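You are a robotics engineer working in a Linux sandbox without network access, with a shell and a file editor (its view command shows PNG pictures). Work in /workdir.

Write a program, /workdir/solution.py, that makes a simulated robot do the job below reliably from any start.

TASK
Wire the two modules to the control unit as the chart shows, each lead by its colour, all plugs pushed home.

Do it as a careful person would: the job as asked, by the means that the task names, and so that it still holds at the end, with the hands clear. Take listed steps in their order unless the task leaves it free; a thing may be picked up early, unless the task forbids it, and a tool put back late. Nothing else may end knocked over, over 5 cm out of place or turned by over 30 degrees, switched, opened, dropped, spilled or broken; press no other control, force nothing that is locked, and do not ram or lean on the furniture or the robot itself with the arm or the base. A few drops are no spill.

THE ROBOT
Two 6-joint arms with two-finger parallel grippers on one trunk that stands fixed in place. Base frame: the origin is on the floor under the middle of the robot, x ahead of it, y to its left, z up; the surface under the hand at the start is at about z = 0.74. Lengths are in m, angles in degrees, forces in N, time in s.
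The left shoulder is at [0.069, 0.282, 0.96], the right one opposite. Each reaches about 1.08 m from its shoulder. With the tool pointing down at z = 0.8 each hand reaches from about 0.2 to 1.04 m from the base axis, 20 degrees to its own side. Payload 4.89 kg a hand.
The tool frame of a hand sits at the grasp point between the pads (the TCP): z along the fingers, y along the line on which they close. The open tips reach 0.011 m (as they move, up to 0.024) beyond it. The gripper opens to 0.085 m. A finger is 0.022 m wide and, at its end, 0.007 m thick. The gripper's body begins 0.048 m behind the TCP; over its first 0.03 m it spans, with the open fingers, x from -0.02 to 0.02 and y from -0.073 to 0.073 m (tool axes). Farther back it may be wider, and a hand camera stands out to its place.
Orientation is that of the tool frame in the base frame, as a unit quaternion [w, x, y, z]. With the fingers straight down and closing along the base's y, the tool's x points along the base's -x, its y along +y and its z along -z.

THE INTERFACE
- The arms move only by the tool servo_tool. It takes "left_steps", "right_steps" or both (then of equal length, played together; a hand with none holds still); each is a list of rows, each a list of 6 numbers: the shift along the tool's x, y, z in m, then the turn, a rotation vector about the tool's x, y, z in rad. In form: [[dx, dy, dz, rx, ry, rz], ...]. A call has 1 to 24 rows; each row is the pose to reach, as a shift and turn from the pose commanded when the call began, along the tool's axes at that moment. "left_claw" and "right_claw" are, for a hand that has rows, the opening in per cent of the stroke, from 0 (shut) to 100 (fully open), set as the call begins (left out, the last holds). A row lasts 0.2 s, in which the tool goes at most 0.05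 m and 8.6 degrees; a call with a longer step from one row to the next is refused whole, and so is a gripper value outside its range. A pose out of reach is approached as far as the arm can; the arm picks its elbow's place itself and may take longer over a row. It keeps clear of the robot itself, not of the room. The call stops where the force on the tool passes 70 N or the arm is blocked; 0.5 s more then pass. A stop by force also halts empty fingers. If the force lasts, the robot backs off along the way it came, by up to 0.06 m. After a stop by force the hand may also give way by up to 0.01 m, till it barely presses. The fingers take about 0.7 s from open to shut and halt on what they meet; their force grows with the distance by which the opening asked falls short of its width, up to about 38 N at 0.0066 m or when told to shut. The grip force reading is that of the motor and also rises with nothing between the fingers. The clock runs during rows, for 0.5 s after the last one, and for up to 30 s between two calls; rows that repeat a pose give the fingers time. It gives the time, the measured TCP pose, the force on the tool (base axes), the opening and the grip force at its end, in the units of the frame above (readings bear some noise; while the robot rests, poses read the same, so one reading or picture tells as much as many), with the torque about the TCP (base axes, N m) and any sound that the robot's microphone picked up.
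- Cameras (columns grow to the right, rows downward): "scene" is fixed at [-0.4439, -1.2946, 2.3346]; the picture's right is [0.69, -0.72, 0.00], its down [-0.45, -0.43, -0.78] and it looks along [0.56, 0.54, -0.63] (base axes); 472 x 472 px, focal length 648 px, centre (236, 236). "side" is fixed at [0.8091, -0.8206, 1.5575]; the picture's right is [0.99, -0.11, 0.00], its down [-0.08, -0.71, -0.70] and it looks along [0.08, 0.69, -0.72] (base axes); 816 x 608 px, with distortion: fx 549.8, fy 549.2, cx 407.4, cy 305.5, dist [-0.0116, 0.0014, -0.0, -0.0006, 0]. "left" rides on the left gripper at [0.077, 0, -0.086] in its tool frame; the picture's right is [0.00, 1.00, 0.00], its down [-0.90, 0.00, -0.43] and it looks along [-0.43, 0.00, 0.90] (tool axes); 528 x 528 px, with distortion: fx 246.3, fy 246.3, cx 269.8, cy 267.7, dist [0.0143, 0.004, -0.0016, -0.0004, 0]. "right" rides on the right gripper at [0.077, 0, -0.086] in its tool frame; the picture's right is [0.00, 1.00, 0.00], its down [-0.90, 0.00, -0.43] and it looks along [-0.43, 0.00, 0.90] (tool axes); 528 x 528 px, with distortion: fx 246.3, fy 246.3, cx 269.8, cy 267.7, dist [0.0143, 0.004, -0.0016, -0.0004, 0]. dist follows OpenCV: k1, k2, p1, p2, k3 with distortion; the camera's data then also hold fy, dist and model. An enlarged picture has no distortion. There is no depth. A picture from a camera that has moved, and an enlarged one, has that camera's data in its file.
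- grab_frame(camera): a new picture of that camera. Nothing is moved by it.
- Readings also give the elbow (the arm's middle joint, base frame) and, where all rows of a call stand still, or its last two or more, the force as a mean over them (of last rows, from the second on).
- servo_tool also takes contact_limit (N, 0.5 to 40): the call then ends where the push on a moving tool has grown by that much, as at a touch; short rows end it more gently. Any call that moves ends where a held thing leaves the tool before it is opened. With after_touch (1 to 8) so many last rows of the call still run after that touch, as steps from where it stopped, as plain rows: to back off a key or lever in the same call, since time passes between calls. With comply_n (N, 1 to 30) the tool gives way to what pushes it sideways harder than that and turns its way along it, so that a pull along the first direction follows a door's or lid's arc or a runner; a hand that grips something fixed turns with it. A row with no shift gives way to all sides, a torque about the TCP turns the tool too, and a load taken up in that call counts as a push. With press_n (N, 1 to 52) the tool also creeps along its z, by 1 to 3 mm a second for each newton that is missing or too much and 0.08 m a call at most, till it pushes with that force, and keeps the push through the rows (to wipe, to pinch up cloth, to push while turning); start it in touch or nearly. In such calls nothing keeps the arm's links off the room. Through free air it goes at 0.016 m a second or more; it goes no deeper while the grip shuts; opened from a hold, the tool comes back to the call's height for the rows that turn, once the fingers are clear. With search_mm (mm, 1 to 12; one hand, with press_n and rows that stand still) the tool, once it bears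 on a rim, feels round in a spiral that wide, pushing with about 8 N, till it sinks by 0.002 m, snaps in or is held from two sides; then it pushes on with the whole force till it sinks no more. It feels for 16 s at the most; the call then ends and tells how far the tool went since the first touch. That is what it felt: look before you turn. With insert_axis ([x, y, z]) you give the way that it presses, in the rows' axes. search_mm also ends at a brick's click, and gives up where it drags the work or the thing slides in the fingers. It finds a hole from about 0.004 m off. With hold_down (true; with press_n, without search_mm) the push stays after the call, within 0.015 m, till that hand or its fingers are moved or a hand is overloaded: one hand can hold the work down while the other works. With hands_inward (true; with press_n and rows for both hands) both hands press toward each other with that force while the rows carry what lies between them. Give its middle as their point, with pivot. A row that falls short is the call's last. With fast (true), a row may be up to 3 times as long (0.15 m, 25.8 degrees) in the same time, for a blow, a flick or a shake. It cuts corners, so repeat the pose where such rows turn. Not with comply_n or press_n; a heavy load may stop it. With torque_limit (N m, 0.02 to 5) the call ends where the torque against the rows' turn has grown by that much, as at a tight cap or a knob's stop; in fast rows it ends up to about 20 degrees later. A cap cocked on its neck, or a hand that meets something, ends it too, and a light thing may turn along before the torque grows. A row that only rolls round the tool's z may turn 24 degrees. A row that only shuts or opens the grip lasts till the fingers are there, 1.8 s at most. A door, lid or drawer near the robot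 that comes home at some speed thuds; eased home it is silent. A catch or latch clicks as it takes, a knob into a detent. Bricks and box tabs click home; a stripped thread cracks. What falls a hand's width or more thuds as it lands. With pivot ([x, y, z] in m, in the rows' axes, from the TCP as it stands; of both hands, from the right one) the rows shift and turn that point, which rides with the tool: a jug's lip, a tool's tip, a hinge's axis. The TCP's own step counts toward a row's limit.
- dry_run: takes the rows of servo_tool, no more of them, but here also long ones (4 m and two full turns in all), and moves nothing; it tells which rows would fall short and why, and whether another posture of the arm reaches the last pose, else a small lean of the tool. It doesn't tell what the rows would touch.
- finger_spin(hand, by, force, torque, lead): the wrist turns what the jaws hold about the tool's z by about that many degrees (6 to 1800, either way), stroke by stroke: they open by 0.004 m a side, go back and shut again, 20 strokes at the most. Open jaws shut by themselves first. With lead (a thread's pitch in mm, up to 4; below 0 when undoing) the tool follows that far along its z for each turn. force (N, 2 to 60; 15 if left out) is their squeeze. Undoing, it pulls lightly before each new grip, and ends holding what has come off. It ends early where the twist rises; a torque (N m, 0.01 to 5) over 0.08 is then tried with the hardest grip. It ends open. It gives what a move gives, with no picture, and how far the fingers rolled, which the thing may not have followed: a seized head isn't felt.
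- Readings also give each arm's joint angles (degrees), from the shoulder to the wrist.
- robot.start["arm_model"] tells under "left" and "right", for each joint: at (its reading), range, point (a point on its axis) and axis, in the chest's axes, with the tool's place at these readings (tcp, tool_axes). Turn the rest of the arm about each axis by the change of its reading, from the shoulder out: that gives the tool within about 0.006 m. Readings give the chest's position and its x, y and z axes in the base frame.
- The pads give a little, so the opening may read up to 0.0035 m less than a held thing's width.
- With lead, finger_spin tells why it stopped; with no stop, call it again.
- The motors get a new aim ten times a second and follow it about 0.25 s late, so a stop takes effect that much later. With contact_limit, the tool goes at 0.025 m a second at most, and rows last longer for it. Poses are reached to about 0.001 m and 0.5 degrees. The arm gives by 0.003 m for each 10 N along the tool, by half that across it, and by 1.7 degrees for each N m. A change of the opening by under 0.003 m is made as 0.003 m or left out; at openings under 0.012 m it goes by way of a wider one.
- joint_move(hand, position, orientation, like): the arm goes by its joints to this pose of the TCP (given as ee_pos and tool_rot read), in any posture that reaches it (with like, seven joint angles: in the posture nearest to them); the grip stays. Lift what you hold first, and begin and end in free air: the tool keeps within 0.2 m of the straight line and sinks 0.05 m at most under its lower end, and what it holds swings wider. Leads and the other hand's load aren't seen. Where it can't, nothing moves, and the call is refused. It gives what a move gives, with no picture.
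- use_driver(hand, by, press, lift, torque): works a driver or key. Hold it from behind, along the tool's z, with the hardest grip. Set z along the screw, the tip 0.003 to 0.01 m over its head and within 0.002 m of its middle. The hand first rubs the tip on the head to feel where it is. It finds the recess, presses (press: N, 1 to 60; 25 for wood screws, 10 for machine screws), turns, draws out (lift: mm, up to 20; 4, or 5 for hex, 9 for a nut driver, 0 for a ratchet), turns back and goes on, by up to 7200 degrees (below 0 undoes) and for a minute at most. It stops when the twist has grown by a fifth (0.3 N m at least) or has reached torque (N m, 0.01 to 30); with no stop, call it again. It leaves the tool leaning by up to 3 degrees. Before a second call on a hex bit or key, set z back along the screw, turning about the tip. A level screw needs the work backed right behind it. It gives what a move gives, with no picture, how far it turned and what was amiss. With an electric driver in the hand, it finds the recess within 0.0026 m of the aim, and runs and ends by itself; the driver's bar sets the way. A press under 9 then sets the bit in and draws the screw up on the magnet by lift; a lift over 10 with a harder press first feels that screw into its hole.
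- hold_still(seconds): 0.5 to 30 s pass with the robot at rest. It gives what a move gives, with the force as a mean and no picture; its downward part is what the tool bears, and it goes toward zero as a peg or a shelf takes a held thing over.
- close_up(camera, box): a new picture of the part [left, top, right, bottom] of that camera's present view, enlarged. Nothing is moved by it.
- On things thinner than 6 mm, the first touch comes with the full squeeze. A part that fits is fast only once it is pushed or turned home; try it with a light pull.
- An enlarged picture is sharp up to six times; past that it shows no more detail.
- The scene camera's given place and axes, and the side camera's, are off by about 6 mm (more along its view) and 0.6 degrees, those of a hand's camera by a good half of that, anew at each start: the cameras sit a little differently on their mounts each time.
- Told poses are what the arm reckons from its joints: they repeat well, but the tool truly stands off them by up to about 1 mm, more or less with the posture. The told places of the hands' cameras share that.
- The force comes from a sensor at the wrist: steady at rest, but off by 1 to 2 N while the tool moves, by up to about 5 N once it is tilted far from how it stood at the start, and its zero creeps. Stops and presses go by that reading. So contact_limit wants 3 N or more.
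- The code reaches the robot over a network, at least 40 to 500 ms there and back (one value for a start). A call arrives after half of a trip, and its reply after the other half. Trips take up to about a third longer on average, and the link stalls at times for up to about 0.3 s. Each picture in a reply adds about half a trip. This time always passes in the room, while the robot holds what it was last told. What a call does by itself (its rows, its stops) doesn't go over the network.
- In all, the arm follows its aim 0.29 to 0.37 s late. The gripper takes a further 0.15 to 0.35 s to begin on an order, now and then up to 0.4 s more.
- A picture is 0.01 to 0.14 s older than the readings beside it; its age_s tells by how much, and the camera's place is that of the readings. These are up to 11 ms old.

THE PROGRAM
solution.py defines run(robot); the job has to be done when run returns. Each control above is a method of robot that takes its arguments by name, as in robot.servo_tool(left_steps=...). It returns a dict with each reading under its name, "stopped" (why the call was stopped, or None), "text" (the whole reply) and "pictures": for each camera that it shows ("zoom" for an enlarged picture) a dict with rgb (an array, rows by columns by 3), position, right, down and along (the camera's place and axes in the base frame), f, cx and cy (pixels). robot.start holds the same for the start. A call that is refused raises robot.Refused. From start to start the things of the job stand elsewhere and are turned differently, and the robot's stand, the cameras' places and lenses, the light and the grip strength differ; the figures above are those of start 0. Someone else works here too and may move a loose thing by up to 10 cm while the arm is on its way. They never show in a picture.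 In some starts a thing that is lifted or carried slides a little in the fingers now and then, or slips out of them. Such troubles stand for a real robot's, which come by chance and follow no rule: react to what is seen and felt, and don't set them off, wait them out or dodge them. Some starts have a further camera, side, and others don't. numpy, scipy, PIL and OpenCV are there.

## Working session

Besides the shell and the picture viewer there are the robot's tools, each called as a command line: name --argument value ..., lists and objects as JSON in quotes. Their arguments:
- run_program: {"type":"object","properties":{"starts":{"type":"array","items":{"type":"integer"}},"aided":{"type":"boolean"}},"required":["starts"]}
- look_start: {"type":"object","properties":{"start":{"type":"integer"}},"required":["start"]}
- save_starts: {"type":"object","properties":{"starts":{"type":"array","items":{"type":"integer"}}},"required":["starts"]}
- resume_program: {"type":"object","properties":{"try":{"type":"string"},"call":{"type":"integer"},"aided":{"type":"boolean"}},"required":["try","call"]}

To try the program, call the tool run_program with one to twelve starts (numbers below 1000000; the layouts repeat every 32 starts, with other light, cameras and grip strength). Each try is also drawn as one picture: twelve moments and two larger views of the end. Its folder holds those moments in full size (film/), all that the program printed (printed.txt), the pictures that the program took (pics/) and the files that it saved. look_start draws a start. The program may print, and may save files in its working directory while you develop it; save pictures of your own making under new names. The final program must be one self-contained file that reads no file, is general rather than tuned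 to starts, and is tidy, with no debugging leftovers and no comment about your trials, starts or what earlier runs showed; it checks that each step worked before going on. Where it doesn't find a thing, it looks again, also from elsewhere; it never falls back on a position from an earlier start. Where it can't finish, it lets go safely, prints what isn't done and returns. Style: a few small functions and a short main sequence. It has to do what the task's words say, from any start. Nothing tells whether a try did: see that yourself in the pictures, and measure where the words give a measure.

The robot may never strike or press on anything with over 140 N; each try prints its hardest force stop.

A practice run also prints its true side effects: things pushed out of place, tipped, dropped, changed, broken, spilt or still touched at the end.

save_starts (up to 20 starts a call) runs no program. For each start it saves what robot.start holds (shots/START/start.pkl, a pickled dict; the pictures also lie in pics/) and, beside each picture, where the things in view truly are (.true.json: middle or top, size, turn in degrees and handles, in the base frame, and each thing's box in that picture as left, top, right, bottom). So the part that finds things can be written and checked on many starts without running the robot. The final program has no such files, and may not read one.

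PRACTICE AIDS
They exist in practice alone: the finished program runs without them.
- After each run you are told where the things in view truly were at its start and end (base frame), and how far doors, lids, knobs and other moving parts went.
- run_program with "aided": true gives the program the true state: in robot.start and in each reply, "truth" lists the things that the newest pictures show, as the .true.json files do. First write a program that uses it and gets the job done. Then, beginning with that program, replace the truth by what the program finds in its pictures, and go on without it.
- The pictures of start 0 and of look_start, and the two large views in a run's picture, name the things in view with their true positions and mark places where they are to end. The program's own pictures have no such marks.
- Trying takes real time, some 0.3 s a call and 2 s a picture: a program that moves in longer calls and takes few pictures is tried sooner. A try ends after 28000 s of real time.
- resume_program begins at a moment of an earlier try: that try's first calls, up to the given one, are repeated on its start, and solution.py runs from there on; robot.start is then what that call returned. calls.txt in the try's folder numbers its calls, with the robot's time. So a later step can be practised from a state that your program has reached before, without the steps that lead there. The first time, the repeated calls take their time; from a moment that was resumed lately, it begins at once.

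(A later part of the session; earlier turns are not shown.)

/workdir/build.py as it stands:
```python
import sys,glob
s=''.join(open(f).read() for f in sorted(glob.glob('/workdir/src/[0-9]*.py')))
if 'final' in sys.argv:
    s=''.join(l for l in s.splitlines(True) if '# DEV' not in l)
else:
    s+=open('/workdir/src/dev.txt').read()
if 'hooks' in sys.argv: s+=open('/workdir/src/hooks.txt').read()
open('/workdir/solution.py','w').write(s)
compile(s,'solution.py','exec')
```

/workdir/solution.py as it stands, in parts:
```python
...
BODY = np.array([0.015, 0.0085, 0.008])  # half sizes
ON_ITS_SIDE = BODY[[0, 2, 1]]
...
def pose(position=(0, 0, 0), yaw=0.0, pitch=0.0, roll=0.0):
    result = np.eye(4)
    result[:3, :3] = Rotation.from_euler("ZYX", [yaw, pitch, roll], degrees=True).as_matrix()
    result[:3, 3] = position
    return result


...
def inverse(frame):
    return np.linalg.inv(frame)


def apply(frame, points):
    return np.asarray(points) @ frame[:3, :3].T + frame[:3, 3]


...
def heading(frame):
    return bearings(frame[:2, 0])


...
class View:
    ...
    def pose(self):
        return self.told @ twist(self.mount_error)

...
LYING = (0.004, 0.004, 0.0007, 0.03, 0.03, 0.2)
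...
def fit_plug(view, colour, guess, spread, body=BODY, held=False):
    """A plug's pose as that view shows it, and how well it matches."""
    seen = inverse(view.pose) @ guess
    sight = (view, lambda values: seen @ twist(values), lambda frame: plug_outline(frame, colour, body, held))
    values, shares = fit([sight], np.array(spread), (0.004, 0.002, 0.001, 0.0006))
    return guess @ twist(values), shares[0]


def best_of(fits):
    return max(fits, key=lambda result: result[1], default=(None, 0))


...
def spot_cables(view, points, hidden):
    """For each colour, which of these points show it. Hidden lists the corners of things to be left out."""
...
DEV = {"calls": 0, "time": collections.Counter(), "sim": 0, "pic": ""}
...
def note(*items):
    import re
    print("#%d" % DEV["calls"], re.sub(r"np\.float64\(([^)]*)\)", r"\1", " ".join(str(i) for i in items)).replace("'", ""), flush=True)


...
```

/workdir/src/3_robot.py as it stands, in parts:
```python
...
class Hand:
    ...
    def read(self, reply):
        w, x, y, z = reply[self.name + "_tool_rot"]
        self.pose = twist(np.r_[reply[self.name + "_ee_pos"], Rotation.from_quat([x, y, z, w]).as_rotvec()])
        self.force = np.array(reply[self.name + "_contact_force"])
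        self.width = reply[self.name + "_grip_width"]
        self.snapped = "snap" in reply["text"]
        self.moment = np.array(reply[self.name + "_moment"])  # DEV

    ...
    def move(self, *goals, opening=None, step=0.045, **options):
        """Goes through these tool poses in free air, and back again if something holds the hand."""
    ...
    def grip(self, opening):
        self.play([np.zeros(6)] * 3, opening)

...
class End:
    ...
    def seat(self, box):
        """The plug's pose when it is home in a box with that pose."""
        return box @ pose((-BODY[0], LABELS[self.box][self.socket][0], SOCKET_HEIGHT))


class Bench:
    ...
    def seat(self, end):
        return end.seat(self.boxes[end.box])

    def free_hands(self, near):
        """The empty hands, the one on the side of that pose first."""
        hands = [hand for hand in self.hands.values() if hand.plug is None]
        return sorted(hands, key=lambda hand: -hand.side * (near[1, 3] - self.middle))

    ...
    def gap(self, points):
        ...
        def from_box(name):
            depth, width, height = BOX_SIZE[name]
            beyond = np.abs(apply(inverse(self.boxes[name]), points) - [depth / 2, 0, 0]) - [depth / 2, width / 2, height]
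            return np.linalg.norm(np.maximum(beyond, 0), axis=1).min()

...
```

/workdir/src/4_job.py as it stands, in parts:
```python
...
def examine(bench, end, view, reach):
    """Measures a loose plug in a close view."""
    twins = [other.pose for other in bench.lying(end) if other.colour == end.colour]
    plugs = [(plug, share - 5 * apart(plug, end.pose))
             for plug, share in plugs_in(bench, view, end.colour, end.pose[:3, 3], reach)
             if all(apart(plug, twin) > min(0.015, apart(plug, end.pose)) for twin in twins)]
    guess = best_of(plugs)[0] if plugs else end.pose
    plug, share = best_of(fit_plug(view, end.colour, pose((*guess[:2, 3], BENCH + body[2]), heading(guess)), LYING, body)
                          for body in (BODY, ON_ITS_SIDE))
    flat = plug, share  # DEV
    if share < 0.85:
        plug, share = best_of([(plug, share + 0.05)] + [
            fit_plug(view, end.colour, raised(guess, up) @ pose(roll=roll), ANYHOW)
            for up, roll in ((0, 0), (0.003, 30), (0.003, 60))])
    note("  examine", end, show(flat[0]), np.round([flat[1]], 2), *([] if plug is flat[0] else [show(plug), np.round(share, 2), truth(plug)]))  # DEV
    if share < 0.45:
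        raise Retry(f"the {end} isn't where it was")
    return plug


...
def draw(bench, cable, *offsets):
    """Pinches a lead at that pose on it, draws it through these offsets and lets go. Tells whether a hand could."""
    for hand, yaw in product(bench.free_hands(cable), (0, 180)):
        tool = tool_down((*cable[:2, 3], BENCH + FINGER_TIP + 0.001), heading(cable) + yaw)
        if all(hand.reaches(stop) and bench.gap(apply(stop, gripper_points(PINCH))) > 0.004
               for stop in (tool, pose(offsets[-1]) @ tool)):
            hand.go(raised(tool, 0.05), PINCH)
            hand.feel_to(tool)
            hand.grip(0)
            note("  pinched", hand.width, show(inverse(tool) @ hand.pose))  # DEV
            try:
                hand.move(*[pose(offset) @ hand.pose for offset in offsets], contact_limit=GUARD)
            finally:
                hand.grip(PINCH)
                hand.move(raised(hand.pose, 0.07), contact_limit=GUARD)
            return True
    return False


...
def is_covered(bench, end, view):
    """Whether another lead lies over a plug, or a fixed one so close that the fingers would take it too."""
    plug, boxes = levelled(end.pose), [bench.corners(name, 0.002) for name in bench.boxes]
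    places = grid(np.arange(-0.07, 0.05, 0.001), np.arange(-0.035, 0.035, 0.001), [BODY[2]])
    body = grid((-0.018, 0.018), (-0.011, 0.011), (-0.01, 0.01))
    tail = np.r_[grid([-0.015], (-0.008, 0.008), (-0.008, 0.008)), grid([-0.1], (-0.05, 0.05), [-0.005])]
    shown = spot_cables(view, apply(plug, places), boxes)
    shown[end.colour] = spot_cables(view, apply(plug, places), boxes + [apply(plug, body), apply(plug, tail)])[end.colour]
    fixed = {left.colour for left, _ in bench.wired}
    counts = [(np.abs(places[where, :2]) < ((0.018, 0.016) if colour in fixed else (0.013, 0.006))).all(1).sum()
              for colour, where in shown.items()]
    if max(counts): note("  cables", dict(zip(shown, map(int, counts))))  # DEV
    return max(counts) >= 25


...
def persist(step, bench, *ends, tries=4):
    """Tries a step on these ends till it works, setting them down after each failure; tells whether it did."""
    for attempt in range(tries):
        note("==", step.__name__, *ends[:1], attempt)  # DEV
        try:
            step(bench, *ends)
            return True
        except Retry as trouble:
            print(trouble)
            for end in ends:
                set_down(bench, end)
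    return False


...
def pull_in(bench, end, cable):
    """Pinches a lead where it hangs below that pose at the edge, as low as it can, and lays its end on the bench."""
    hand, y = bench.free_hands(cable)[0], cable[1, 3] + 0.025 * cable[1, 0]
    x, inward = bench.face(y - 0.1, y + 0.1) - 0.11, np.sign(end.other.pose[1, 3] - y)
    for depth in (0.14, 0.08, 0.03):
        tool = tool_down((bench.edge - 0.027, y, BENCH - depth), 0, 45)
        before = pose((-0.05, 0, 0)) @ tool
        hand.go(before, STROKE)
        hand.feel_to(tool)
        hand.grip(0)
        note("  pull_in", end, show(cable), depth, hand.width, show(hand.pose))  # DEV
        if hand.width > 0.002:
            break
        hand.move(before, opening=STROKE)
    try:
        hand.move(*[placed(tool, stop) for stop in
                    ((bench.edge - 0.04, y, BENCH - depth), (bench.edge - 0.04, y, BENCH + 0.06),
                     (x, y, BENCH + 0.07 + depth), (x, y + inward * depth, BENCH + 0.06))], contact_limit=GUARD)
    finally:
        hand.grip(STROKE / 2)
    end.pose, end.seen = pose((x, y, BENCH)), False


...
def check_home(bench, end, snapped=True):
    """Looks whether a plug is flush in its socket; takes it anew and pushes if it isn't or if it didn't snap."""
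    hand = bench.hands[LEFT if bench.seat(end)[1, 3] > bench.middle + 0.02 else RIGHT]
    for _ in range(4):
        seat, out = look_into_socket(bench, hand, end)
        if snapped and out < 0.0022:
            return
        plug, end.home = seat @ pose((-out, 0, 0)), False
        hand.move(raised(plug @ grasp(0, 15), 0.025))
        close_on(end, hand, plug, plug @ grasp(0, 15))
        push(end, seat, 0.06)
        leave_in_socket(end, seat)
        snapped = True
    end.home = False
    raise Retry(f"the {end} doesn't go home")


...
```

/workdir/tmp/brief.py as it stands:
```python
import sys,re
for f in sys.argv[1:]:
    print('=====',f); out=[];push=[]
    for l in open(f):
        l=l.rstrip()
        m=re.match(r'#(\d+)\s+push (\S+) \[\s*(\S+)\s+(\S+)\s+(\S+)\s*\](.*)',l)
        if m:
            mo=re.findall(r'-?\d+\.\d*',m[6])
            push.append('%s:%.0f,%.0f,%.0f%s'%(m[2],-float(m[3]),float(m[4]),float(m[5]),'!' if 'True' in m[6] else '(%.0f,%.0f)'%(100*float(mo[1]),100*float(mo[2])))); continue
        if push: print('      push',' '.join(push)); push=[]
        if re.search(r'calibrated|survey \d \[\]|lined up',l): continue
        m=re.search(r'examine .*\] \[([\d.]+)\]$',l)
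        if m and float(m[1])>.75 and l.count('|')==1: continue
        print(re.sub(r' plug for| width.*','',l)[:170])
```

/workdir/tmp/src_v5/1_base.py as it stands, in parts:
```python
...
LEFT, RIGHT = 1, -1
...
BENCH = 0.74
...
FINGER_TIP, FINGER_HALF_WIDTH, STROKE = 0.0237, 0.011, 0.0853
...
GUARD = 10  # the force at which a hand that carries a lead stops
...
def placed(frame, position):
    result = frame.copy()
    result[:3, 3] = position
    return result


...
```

View /workdir/tmp/m.png

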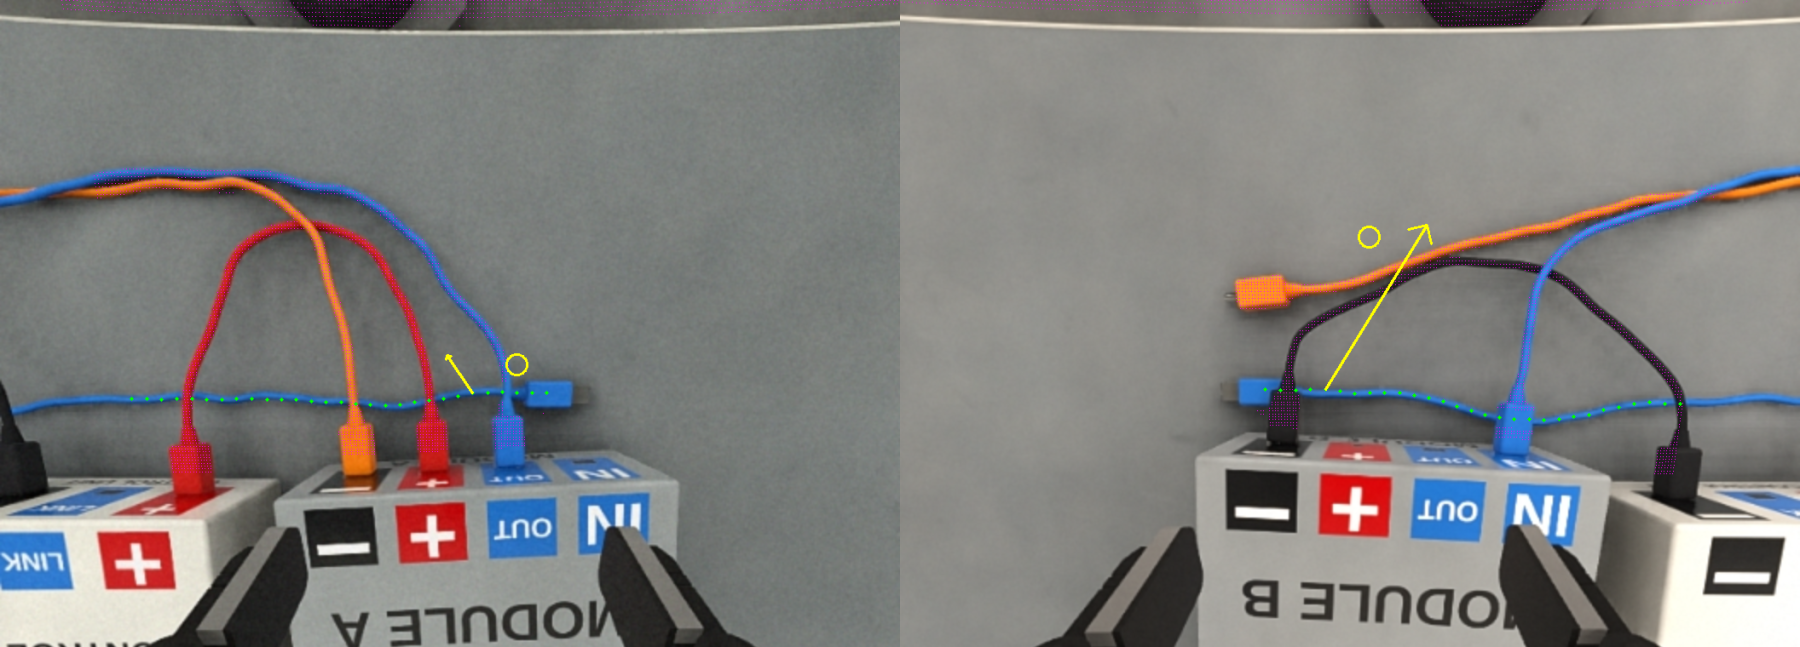

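```bash
cd /workdir; cat > tmp/odd.py <<'E'
# anomalies of runs: stops, retries, unsnapped pushes, high forces
import sys,re,subprocess
for run in sys.argv[1:]:
    out=subprocess.run(['python3','/workdir/tmp/brief.py',run+'/log.txt'],capture_output=True,text=True).stdout.split('\n')
    print('=====',run); head=''
    for k,l in enumerate(out[1:]):
        odd=False
        if ' == ' in l: head=l; odd=not l.endswith(' 0')
        elif l.strip().startswith('push'):
            f=[int(x) for x in re.findall(r':(-?\d+),',l)]; odd=not l.endswith('!') or max(f)>33
        elif re.search('CAUGHT|HEARD|pinched|draw_out|untwist|pull_in|taut False|search_box|cables',l): odd=True
        elif 'STOP' in l: odd='taut' not in out[k+2]
        elif l and not l.startswith('#'): odd=True
        elif 'gripped' in l: w=float(l.split()[3]); odd=not(0.0163<w<0.0176 or w>0.029)
        elif 'is_home' in l: odd=True
        if odd:
            if head and head!=l: print(head)
            head=''; print(l[:190])
E
python3 tmp/odd.py runs/015_start{73,79,70,74,64,66,71,77,78} | grep -v "is_home.* 0\.[6-9][0-9]* true <-\?[01]\." | awk '/ == .* 0$/{h=$0;next}{if(h)print h;h="";print}'
```

```text
===== runs/015_start73
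#126 == connect black unit - 0
#164   is_home black unit - [0.3 0.2 -0.5|-0 0 0] 0.53 true <-0.4 1.7 0.1 tilt 89>
#164 == connect black B - 0
#189   is_home black B - [0.3 0.2 -0.3|0 0 0] 0.55 true <0.6 1.8 0.0 tilt 89>
#214 == take_first_blue_lead blue A OUT 0
#235   cables {blue: 0, red: 0, orange: 0, black: 19}
#237   cables {blue: 0, red: 0, orange: 0, black: 1}
#240    STOP right stopped in row 3 (right hand): the force on the tool changed [ 0.8 -0.7  2.3]
#348 == connect orange B + 0
#352   cables {blue: 0, red: 0, orange: 0, black: 115}
#358   pinched 0.0044 [-0.1 0.0 0.3|-0 -0 -0]
#361   draw_out orange B + [724.2 -91.7 740.0|-58 0 0] [-0.075 -0.003] [ 0.728 -0.147]
#397 == connect black unit - 0
#399   is_home black unit - [-0.0 -0.4 -0.3|2 0 -0] 0.5 true <-0.3 0.5 -0.1 tilt 90>
#403 == connect black B - 0
#405   is_home black B - [0.2 0.7 -0.6|-2 -0 0] 0.55 true <-0.7 2.0 -0.1 tilt 90>
===== runs/015_start79
#120 == connect red A + 0
#129   gripped left 0.0181 off [-0.4 -0.6 -0.4|0 0 -0] [ 1.  -0.7  0.3] yaw 0 tilt 15 tips 7.4
#147 == connect black unit - 0
#184   is_home black unit - [0.3 0.2 -0.8|-1 -0 0] 0.48 true <-0.6 -0.7 -0.3 tilt 90>
#184 == connect black B - 0
#208   is_home black B - [0.2 0.7 -0.6|-2 -0 -0] 0.57 true <-0.6 -0.2 -0.3 tilt 89>
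#383 == connect black unit - 0
#385   is_home black unit - [0.1 -0.3 -0.5|1 0 0] 0.45 true <0.4 -1.0 0.4 tilt 90>
#389 == connect black B - 0
#391   is_home black B - [-0.3 1.1 -0.3|-3 -0 0] 0.44 true <-0.6 0.4 -0.3 tilt 90>
===== runs/015_start70
#44 == move_out blue B IN 0
#54    STOP right stopped in row 3 (right hand): the held thing left the tool; [ 0.   0.4 -0.6]
stopped in row 3 (right hand): the held thing left the tool; the commanded pose is now the measured one
the blue B IN slipped out
#56 == move_out blue B IN 1
#159 == connect black unit - 0
#195   is_home black unit - [0.6 0.1 -1.0|0 -0 0] 0.52 true <-0.1 0.3 -0.3 tilt 90>
#195 == connect black B - 0
#221   is_home black B - [0.7 0.1 -0.8|0 -1 -0] 0.52 true <0.2 -0.1 0.9 tilt 88>
#398 == connect black unit - 0
#400   is_home black unit - [0.4 -0.3 -1.1|1 -0 0] 0.48 true <0.2 -0.8 -0.2 tilt 90>
#404 == connect black B - 0
#406   is_home black B - [0.2 0.8 -0.9|-2 -1 -0] 0.53 true <-0.3 0.7 -0.2 tilt 90>
===== runs/015_start74
#117 == connect red A + 0
#126   gripped left 0.0228 off [0.2 -0.2 0.5|-0 0 -0] [-0.3 -0.3 -0.4] yaw 0 tilt 15 tips 6.5
the fingers didn't close squarely on the red A +
#128    STOP left stopped in row 2 (left hand): the force on the tool changed  [ 0.3 -0.7  0.3]
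#131 == connect red A + 1
#158 == connect black unit - 0
#196   is_home black unit - [-0.1 0.2 -0.2|0 0 0] 0.52 true <-0.1 -1.5 0.3 tilt 90>
#196 == connect black B - 0
#219   is_home black B - [-0.1 0.4 -0.0|-1 0 -0] 0.55 true <-0.7 -1.8 0.1 tilt 89>
#305 == take_both_ends blue A IN 0
#322   cables {blue: 0, red: 0, orange: 0, black: 16}
#402 == connect black B - 0
#404   is_home black B - [-0.1 0.9 -0.4|-2 -0 -0] 0.55 true <-1.1 -1.2 0.1 tilt 90>
===== runs/015_start64
#42 == move_out orange A - 0
#52    STOP left stopped in row 2 (left hand): the force on the tool changed  [0.6 0.1 0.9]
#159 == connect black unit - 0
#169    STOP right stopped in row 2 (right hand): the force on the tool changed [ 0.2 -0.7  0.6]
#199   is_home black unit - [0.1 0.1 -0.3|-0 1 -0] 0.57 true <0.4 1.2 -0.3 tilt 89>
#199 == connect black B - 0
#237   is_home black B - [-0.2 1.0 -0.2|-2 0 0] 0.57 true <-0.6 1.0 -0.3 tilt 89>
#263 == take_first_blue_lead blue A OUT 0
#282   cables {blue: 0, red: 0, orange: 0, black: 9}
#420 == connect black B - 0
#422   is_home black B - [-0.3 1.2 -0.4|-3 0 1] 0.55 true <-0.3 2.0 -0.2 tilt 90>
===== runs/015_start66
#27 == move_out blue B IN 0
#37    STOP right stopped in row 1 (right hand): the force on the tool changed [ 0.6 -0.7  0.2]
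#146 == connect black unit - 0
#186   is_home black unit - [0.2 -0.0 -0.5|0 0 -0] 0.5 true <-0.7 0.6 -0.3 tilt 90>
#186 == connect black B - 0
#211   is_home black B - [0.4 0.1 -0.2|0 0 0] 0.5 true <-0.7 0.3 0.6 tilt 88>
#390 == connect red unit + 0
#392   is_home red unit + [0.4 0.1 -0.6|-1 -0 -0] 0.97 true <2.0 0.2 -0.3 tilt 91>
#395 == connect black unit - 0
#397   is_home black unit - [0.1 -0.3 -0.3|1 0 -0] 0.45 true <-0.7 -0.2 -0.5 tilt 90>
#401 == connect black B - 0
#403   is_home black B - [-0.1 0.9 -0.4|-2 -0 0] 0.48 true <-0.5 1.1 -0.3 tilt 90>
===== runs/015_start71
#130 == connect black unit - 0
      push 5.1:3,1,1(9,-1) 3.4:10,-1,2(-3,-1) 2.5:13,-1,1(-5,-0) 1.7:18,1,3(-1,0) -2.4:19,-3,2(-4,5) -5.5:19,-2,0(-11,7)
#182   is_home black unit - [-2.1 0.4 0.1|-1 1 1] 0.63 true <-3.4 0.5 1.2 tilt 86>
#194   is_home black unit - [0.2 0.3 0.2|-1 1 0] 0.55 true <-0.3 0.8 1.2 tilt 86>
#194 == connect black B - 0
#233   is_home black B - [0.2 0.4 -0.3|-1 0 0] 0.58 true <0.5 0.6 0.2 tilt 90>
#318 == take_both_ends blue A IN 0
#334   cables {blue: 0, red: 1, orange: 0, black: 15}
#418 == connect black B - 0
===== runs/015_start77
#151 == connect black unit - 0
#189   is_home black unit - [-0.1 0.0 -0.0|-0 1 -0] 0.52 true <-0.3 0.4 -0.1 tilt 89>
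#405 == connect black B - 0
#407   is_home black B - [-0.4 1.0 -0.0|-3 0 0] 0.58 true <-0.8 1.2 -0.2 tilt 90>
===== runs/015_start78
#44 == move_out blue unit LINK 0
#54    STOP right stopped in row 2 (right hand): the force on the tool changed [-0.4 -1.3  0.8]
#146 == connect black unit - 0
#155    STOP right stopped in row 1 (right hand): the force on the tool changed [0.4 0.7 0. ]
#186   is_home black unit - [0.2 0.3 0.0|-0 0 0] 0.52 true <0.0 1.2 0.8 tilt 88>
#186 == connect black B - 0
#214   is_home black B - [-0.5 0.7 0.1|-2 0 -1] 0.45 true <-0.9 1.2 0.9 tilt 87>
#214 == connect orange A - 0
#218   cables {blue: 0, red: 0, orange: 0, black: 15}
#398 == connect black unit - 0
#400   is_home black unit - [-0.1 -0.8 -0.5|3 0 0] 0.57 true <0.3 -0.9 -0.6 tilt 90>
#404 == connect black B - 0
#406   is_home black B - [-0.9 1.4 -0.4|-3 0 1] 0.56 true <-0.7 2.0 -0.2 tilt 90>
```

```bash
cd /workdir; python3 - <<'E'
p='src/4_job.py'; s=open(p).read()
old=s[s.index("    try:\n        hand.move(*[placed(tool, stop)"):s.index("    finally:\n        hand.grip(STROKE / 2)")]
new='''    stops = [(bench.edge - 0.04, y, BENCH - depth), (bench.edge - 0.04, y, BENCH + 0.07 + depth),
             (x, y, BENCH + 0.07 + depth), (x, y + inward * depth, BENCH + 0.06)]
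    try:
        hand.move(*[placed(tool, stop) for stop in stops], contact_limit=GUARD)
'''
s=s.replace(old,new)
s=s.replace("hand = bench.hands[LEFT if bench.seat(end)[1, 3] > bench.middle + 0.02 else RIGHT]","hand = bench.free_hands(bench.seat(end))[0]")
open(p,'w').write(s)
E
python3 - <<'E'
import glob,re,numpy as np
seen={}
for f in sorted(glob.glob('/workdir/runs/01[1-9]_*/log.txt')):
    log=open(f).read(); st=int(f.split('start')[1].split('/')[0])
    cal=[l for l in log.split('\n') if 'calibrated' in l]
    if not cal: continue
    b={n:[float(x) for x in re.split(r'[ |]',v)] for n,v in re.findall(r'(\w+): \[([^\]]*)\]',cal[0])}
    seen.setdefault(st%32,[]).append((st,[(round(b[n][0]),round(b[n][1]),b[n][3]) for n in ('A','unit','B')]))
for k in sorted(seen): print(k,seen[k][-1])
E
grep -h "side effects" runs/01[1-5]_*/printed.txt | sort | uniq -c | head; cat runs/015_start71/printed.txt | cut -c1-300
```

```text
0 (64, [(825, 218, 2.0), (870, -1, -0.0), (870, -218, 0.0)])
1 (65, [(850, 258, -2.0), (870, 50, -0.0), (852, -162, -0.0)])
2 (66, [(857, 313, 4.0), (871, 100, 0.0), (827, -118, 6.0)])
3 (67, [(849, 211, -2.0), (861, -9, 0.0), (824, -224, 3.0)])
4 (68, [(818, 161, -0.0), (862, -54, -1.0), (869, -268, 0.0)])
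5 (69, [(833, 212, -1.0), (870, 0, -0.0), (849, -203, -2.0)])
6 (70, [(845, 210, -2.0), (870, 0, 0.0), (864, -204, -4.0)])
7 (71, [(870, 217, -0.0), (862, -4, -4.0), (870, -217, 0.0)])
8 (72, [(852, 107, 2.0), (847, -96, -1.0), (845, -305, -7.0)])
9 (73, [(846, 320, -1.0), (861, 95, 6.0), (870, -119, 0.0)])
10 (74, [(856, 152, 7.0), (838, -67, 2.0), (850, -274, -2.0)])
11 (75, [(855, 217, 3.0), (870, -1, -0.0), (841, -217, -3.0)])
12 (76, [(864, 255, 4.0), (869, 50, 0.0), (840, -172, 3.0)])
13 (77, [(868, 212, 2.0), (865, 10, -3.0), (857, -204, -5.0)])
14 (78, [(828, 214, 6.0), (822, 5, -2.0), (843, -203, -9.0)])
15 (79, [(835, 218, 1.0), (847, -2, 3.0), (870, -217, 0.0)])
 #422 real time 22:50:47 1475 {servo_tool: 1325, grab_frame: 27, close_up: 68}
```

View /workdir/runs/015_start71/film.png

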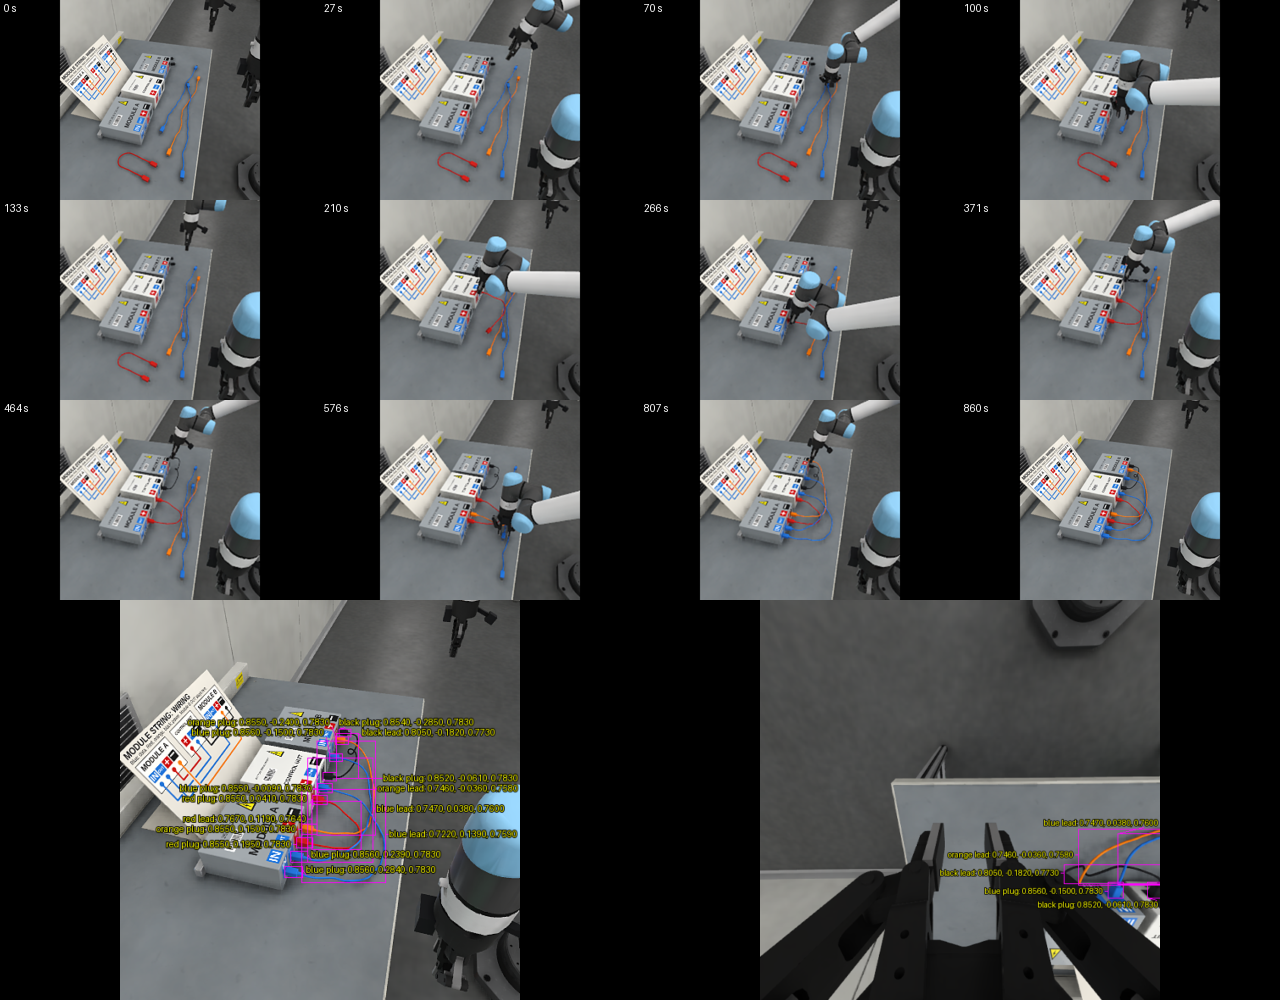

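```bash
cd /workdir; python3 - <<'E'
import glob,re,numpy as np,subprocess
rows=[]
for f in sorted(glob.glob('/workdir/runs/01[0-9]_*/log.txt')):
    log=open(f).read(); st=f.split('/')[-2]
    cal=[l for l in log.split('\n') if 'calibrated' in l]
    if not cal: continue
    b={n:[float(x) for x in re.split(r'[ |]',v)] for n,v in re.findall(r'(\w+): \[([^\]]*)\]',cal[0])}
    d={n:sum(float(x) for x in re.findall(r'  box %s \[(-?[\d.]+) '%n,log)) for n in b}
    # peak forces of snapped pushes
    peaks=[];cur=[]
    for l in log.split('\n'):
        m=re.search(r'push (-?[\d.]+) \[ *(-?[\d.]+)',l)
        if m: cur.append(-float(m.group(2)))
        elif cur: peaks.append(round(max(cur))); cur=[]
    if max(d.values())>9: print(st,{n:(round(b[n][0]),round(d[n])) for n in b},peaks)
    rows.append(np.median(peaks) if peaks else 0)
print(len(rows),np.sort(rows))
E
```

```text
010_start4 {'unit': (863, 8), 'A': (819, 9), 'B': (870, 1)} [18, 36, 17, 53, 48, 9, 19, 12, 11, 61, 52, 58, 57, 58, 59, 20]
011_start10 {'unit': (839, 10), 'A': (856, 1), 'B': (851, 2)} [15, 24, 21, 25, 11, 32, 24, 15, 12, 18, 13]
011_start14 {'unit': (823, 20), 'A': (829, -1), 'B': (844, 0)} [20, 11, 16, 14, 9, 19, 18, 18, 16, 13]
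011_start9 {'unit': (861, -4), 'A': (846, 7), 'B': (870, 9)} [20, 16, 17, 22, 14]
014_start74 {'unit': (838, 35), 'A': (856, 3), 'B': (865, 0)} [22, 11, 20, 19, 50]
015_start79 {'unit': (847, 9), 'A': (835, 0), 'B': (870, 0)} [22, 17, 13, 12, 13, 13, 18, 11, 11, 23]
54 [13.  13.  13.5 14.  14.  14.5 14.5 15.  15.  15.  15.  15.5 15.5 15.5
 15.5 15.5 16.  16.  16.  16.  16.  16.  16.  16.  16.5 16.5 16.5 16.5
 16.5 16.5 17.  17.  17.  17.  17.5 17.5 18.  18.  18.  18.  18.  18.
 18.  18.  18.  18.5 19.  19.  19.5 20.  20.  20.5 21.  42. ]
```

```bash
cd /workdir; python3 build.py final; awk 'length>120{print FILENAME": "FNR": "length}' solution.py; python3 -m pyflakes solution.py 2>&1 | head; python3 - <<'E'
import ast,re,collections
s=open('/workdir/solution.py').read(); t=ast.parse(s)
names=[n.name for n in ast.walk(t) if isinstance(n,(ast.FunctionDef,ast.ClassDef))]+[x.id for n in t.body if isinstance(n,ast.Assign) for x in ast.walk(n.targets[0]) if isinstance(x,ast.Name)]
for n in names:
    if len(re.findall(r'\b%s\b'%n,s))<2: print('unused',n)
for f in ast.walk(t):
    if isinstance(f,ast.FunctionDef):
        st={n.id for n in ast.walk(f) if isinstance(n,ast.Name) and isinstance(n.ctx,ast.Store)}|{a.arg for a in f.args.args}
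        ld={n.id for n in ast.walk(f) if isinstance(n,ast.Name) and isinstance(n.ctx,ast.Load)}
        if st-ld-{'_','self'}: print(f.name,st-ld)
        if f.end_lineno-f.lineno>26: print('long',f.name,f.end_lineno-f.lineno)
print(len(s.split('\n')),len(names))
E
grep -n "DEV\|note(\|keep(\|truth" solution.py; tail -c 300 solution.py | cat -A | tail -8
```

```text
solution.py: 705: 122
solution.py: 890: 121
solution.py: 1000: 122
python3.13: No module named pyflakes
unused __str__
long spot_plugs 30
long find_boxes 29
persist {'attempt'}
1532 189
        persist(connect, bench, orange_right)$
        check_all(bench)$
    persist(park, bench)$
    for end in bench.ends:$
        if not end.home:$
            print(f"Not done: the {end} isn't home.")$
$
$
```

```bash
cd /workdir; python3 - <<'E'
p='src/3_robot.py'; s=open(p).read()
s=s.replace('''            beyond = np.abs(apply(inverse(self.boxes[name]), points) - [depth / 2, 0, 0]) - [depth / 2, width / 2, height]
''','''            from_middle = apply(inverse(self.boxes[name]), points) - [depth / 2, 0, 0]
            beyond = np.abs(from_middle) - [depth / 2, width / 2, height]
''')
open(p,'w').write(s)
p='src/4_job.py'; s=open(p).read()
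s=s.replace('''    plug, share = best_of(fit_plug(view, end.colour, pose((*guess[:2, 3], BENCH + body[2]), heading(guess)), LYING, body)
                          for body in (BODY, ON_ITS_SIDE))
''','''    plug, share = best_of(
        fit_plug(view, end.colour, pose((*guess[:2, 3], BENCH + body[2]), heading(guess)), LYING, body)
        for body in (BODY, ON_ITS_SIDE))
''')
s=s.replace('''    shown = spot_cables(view, apply(plug, places), boxes)
    shown[end.colour] = spot_cables(view, apply(plug, places), boxes + [apply(plug, body), apply(plug, tail)])[end.colour]
''','''    points, own = apply(plug, places), [apply(plug, body), apply(plug, tail)]
    shown = spot_cables(view, points, boxes)
    shown[end.colour] = spot_cables(view, points, boxes + own)[end.colour]
''')
s=s.replace('''    for attempt in range(tries):
        note("==", step.__name__, *ends[:1], attempt)  # DEV
''','''    for _ in range(tries):
        note("==", step.__name__, *ends[:1], _)  # DEV
''')
s=s.replace('''            return True
        except Retry as trouble:''','''            return True
        except (Retry, ValueError) as trouble:  # the latter where a picture leaves nothing to fit''')
open(p,'w').write(s.rstrip('\n')+'\n')
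p='src/dev.txt'; s=open(p).read(); open(p,'w').write('\n\n'+s.lstrip('\n'))
E
python3 build.py final; awk 'length>120{print FILENAME": "FNR": "length}' solution.py; python3 -c "import solution"; cp -r src tmp/src_v6; cp solution.py tmp/final_v6.py
```

```text
(no output)
```

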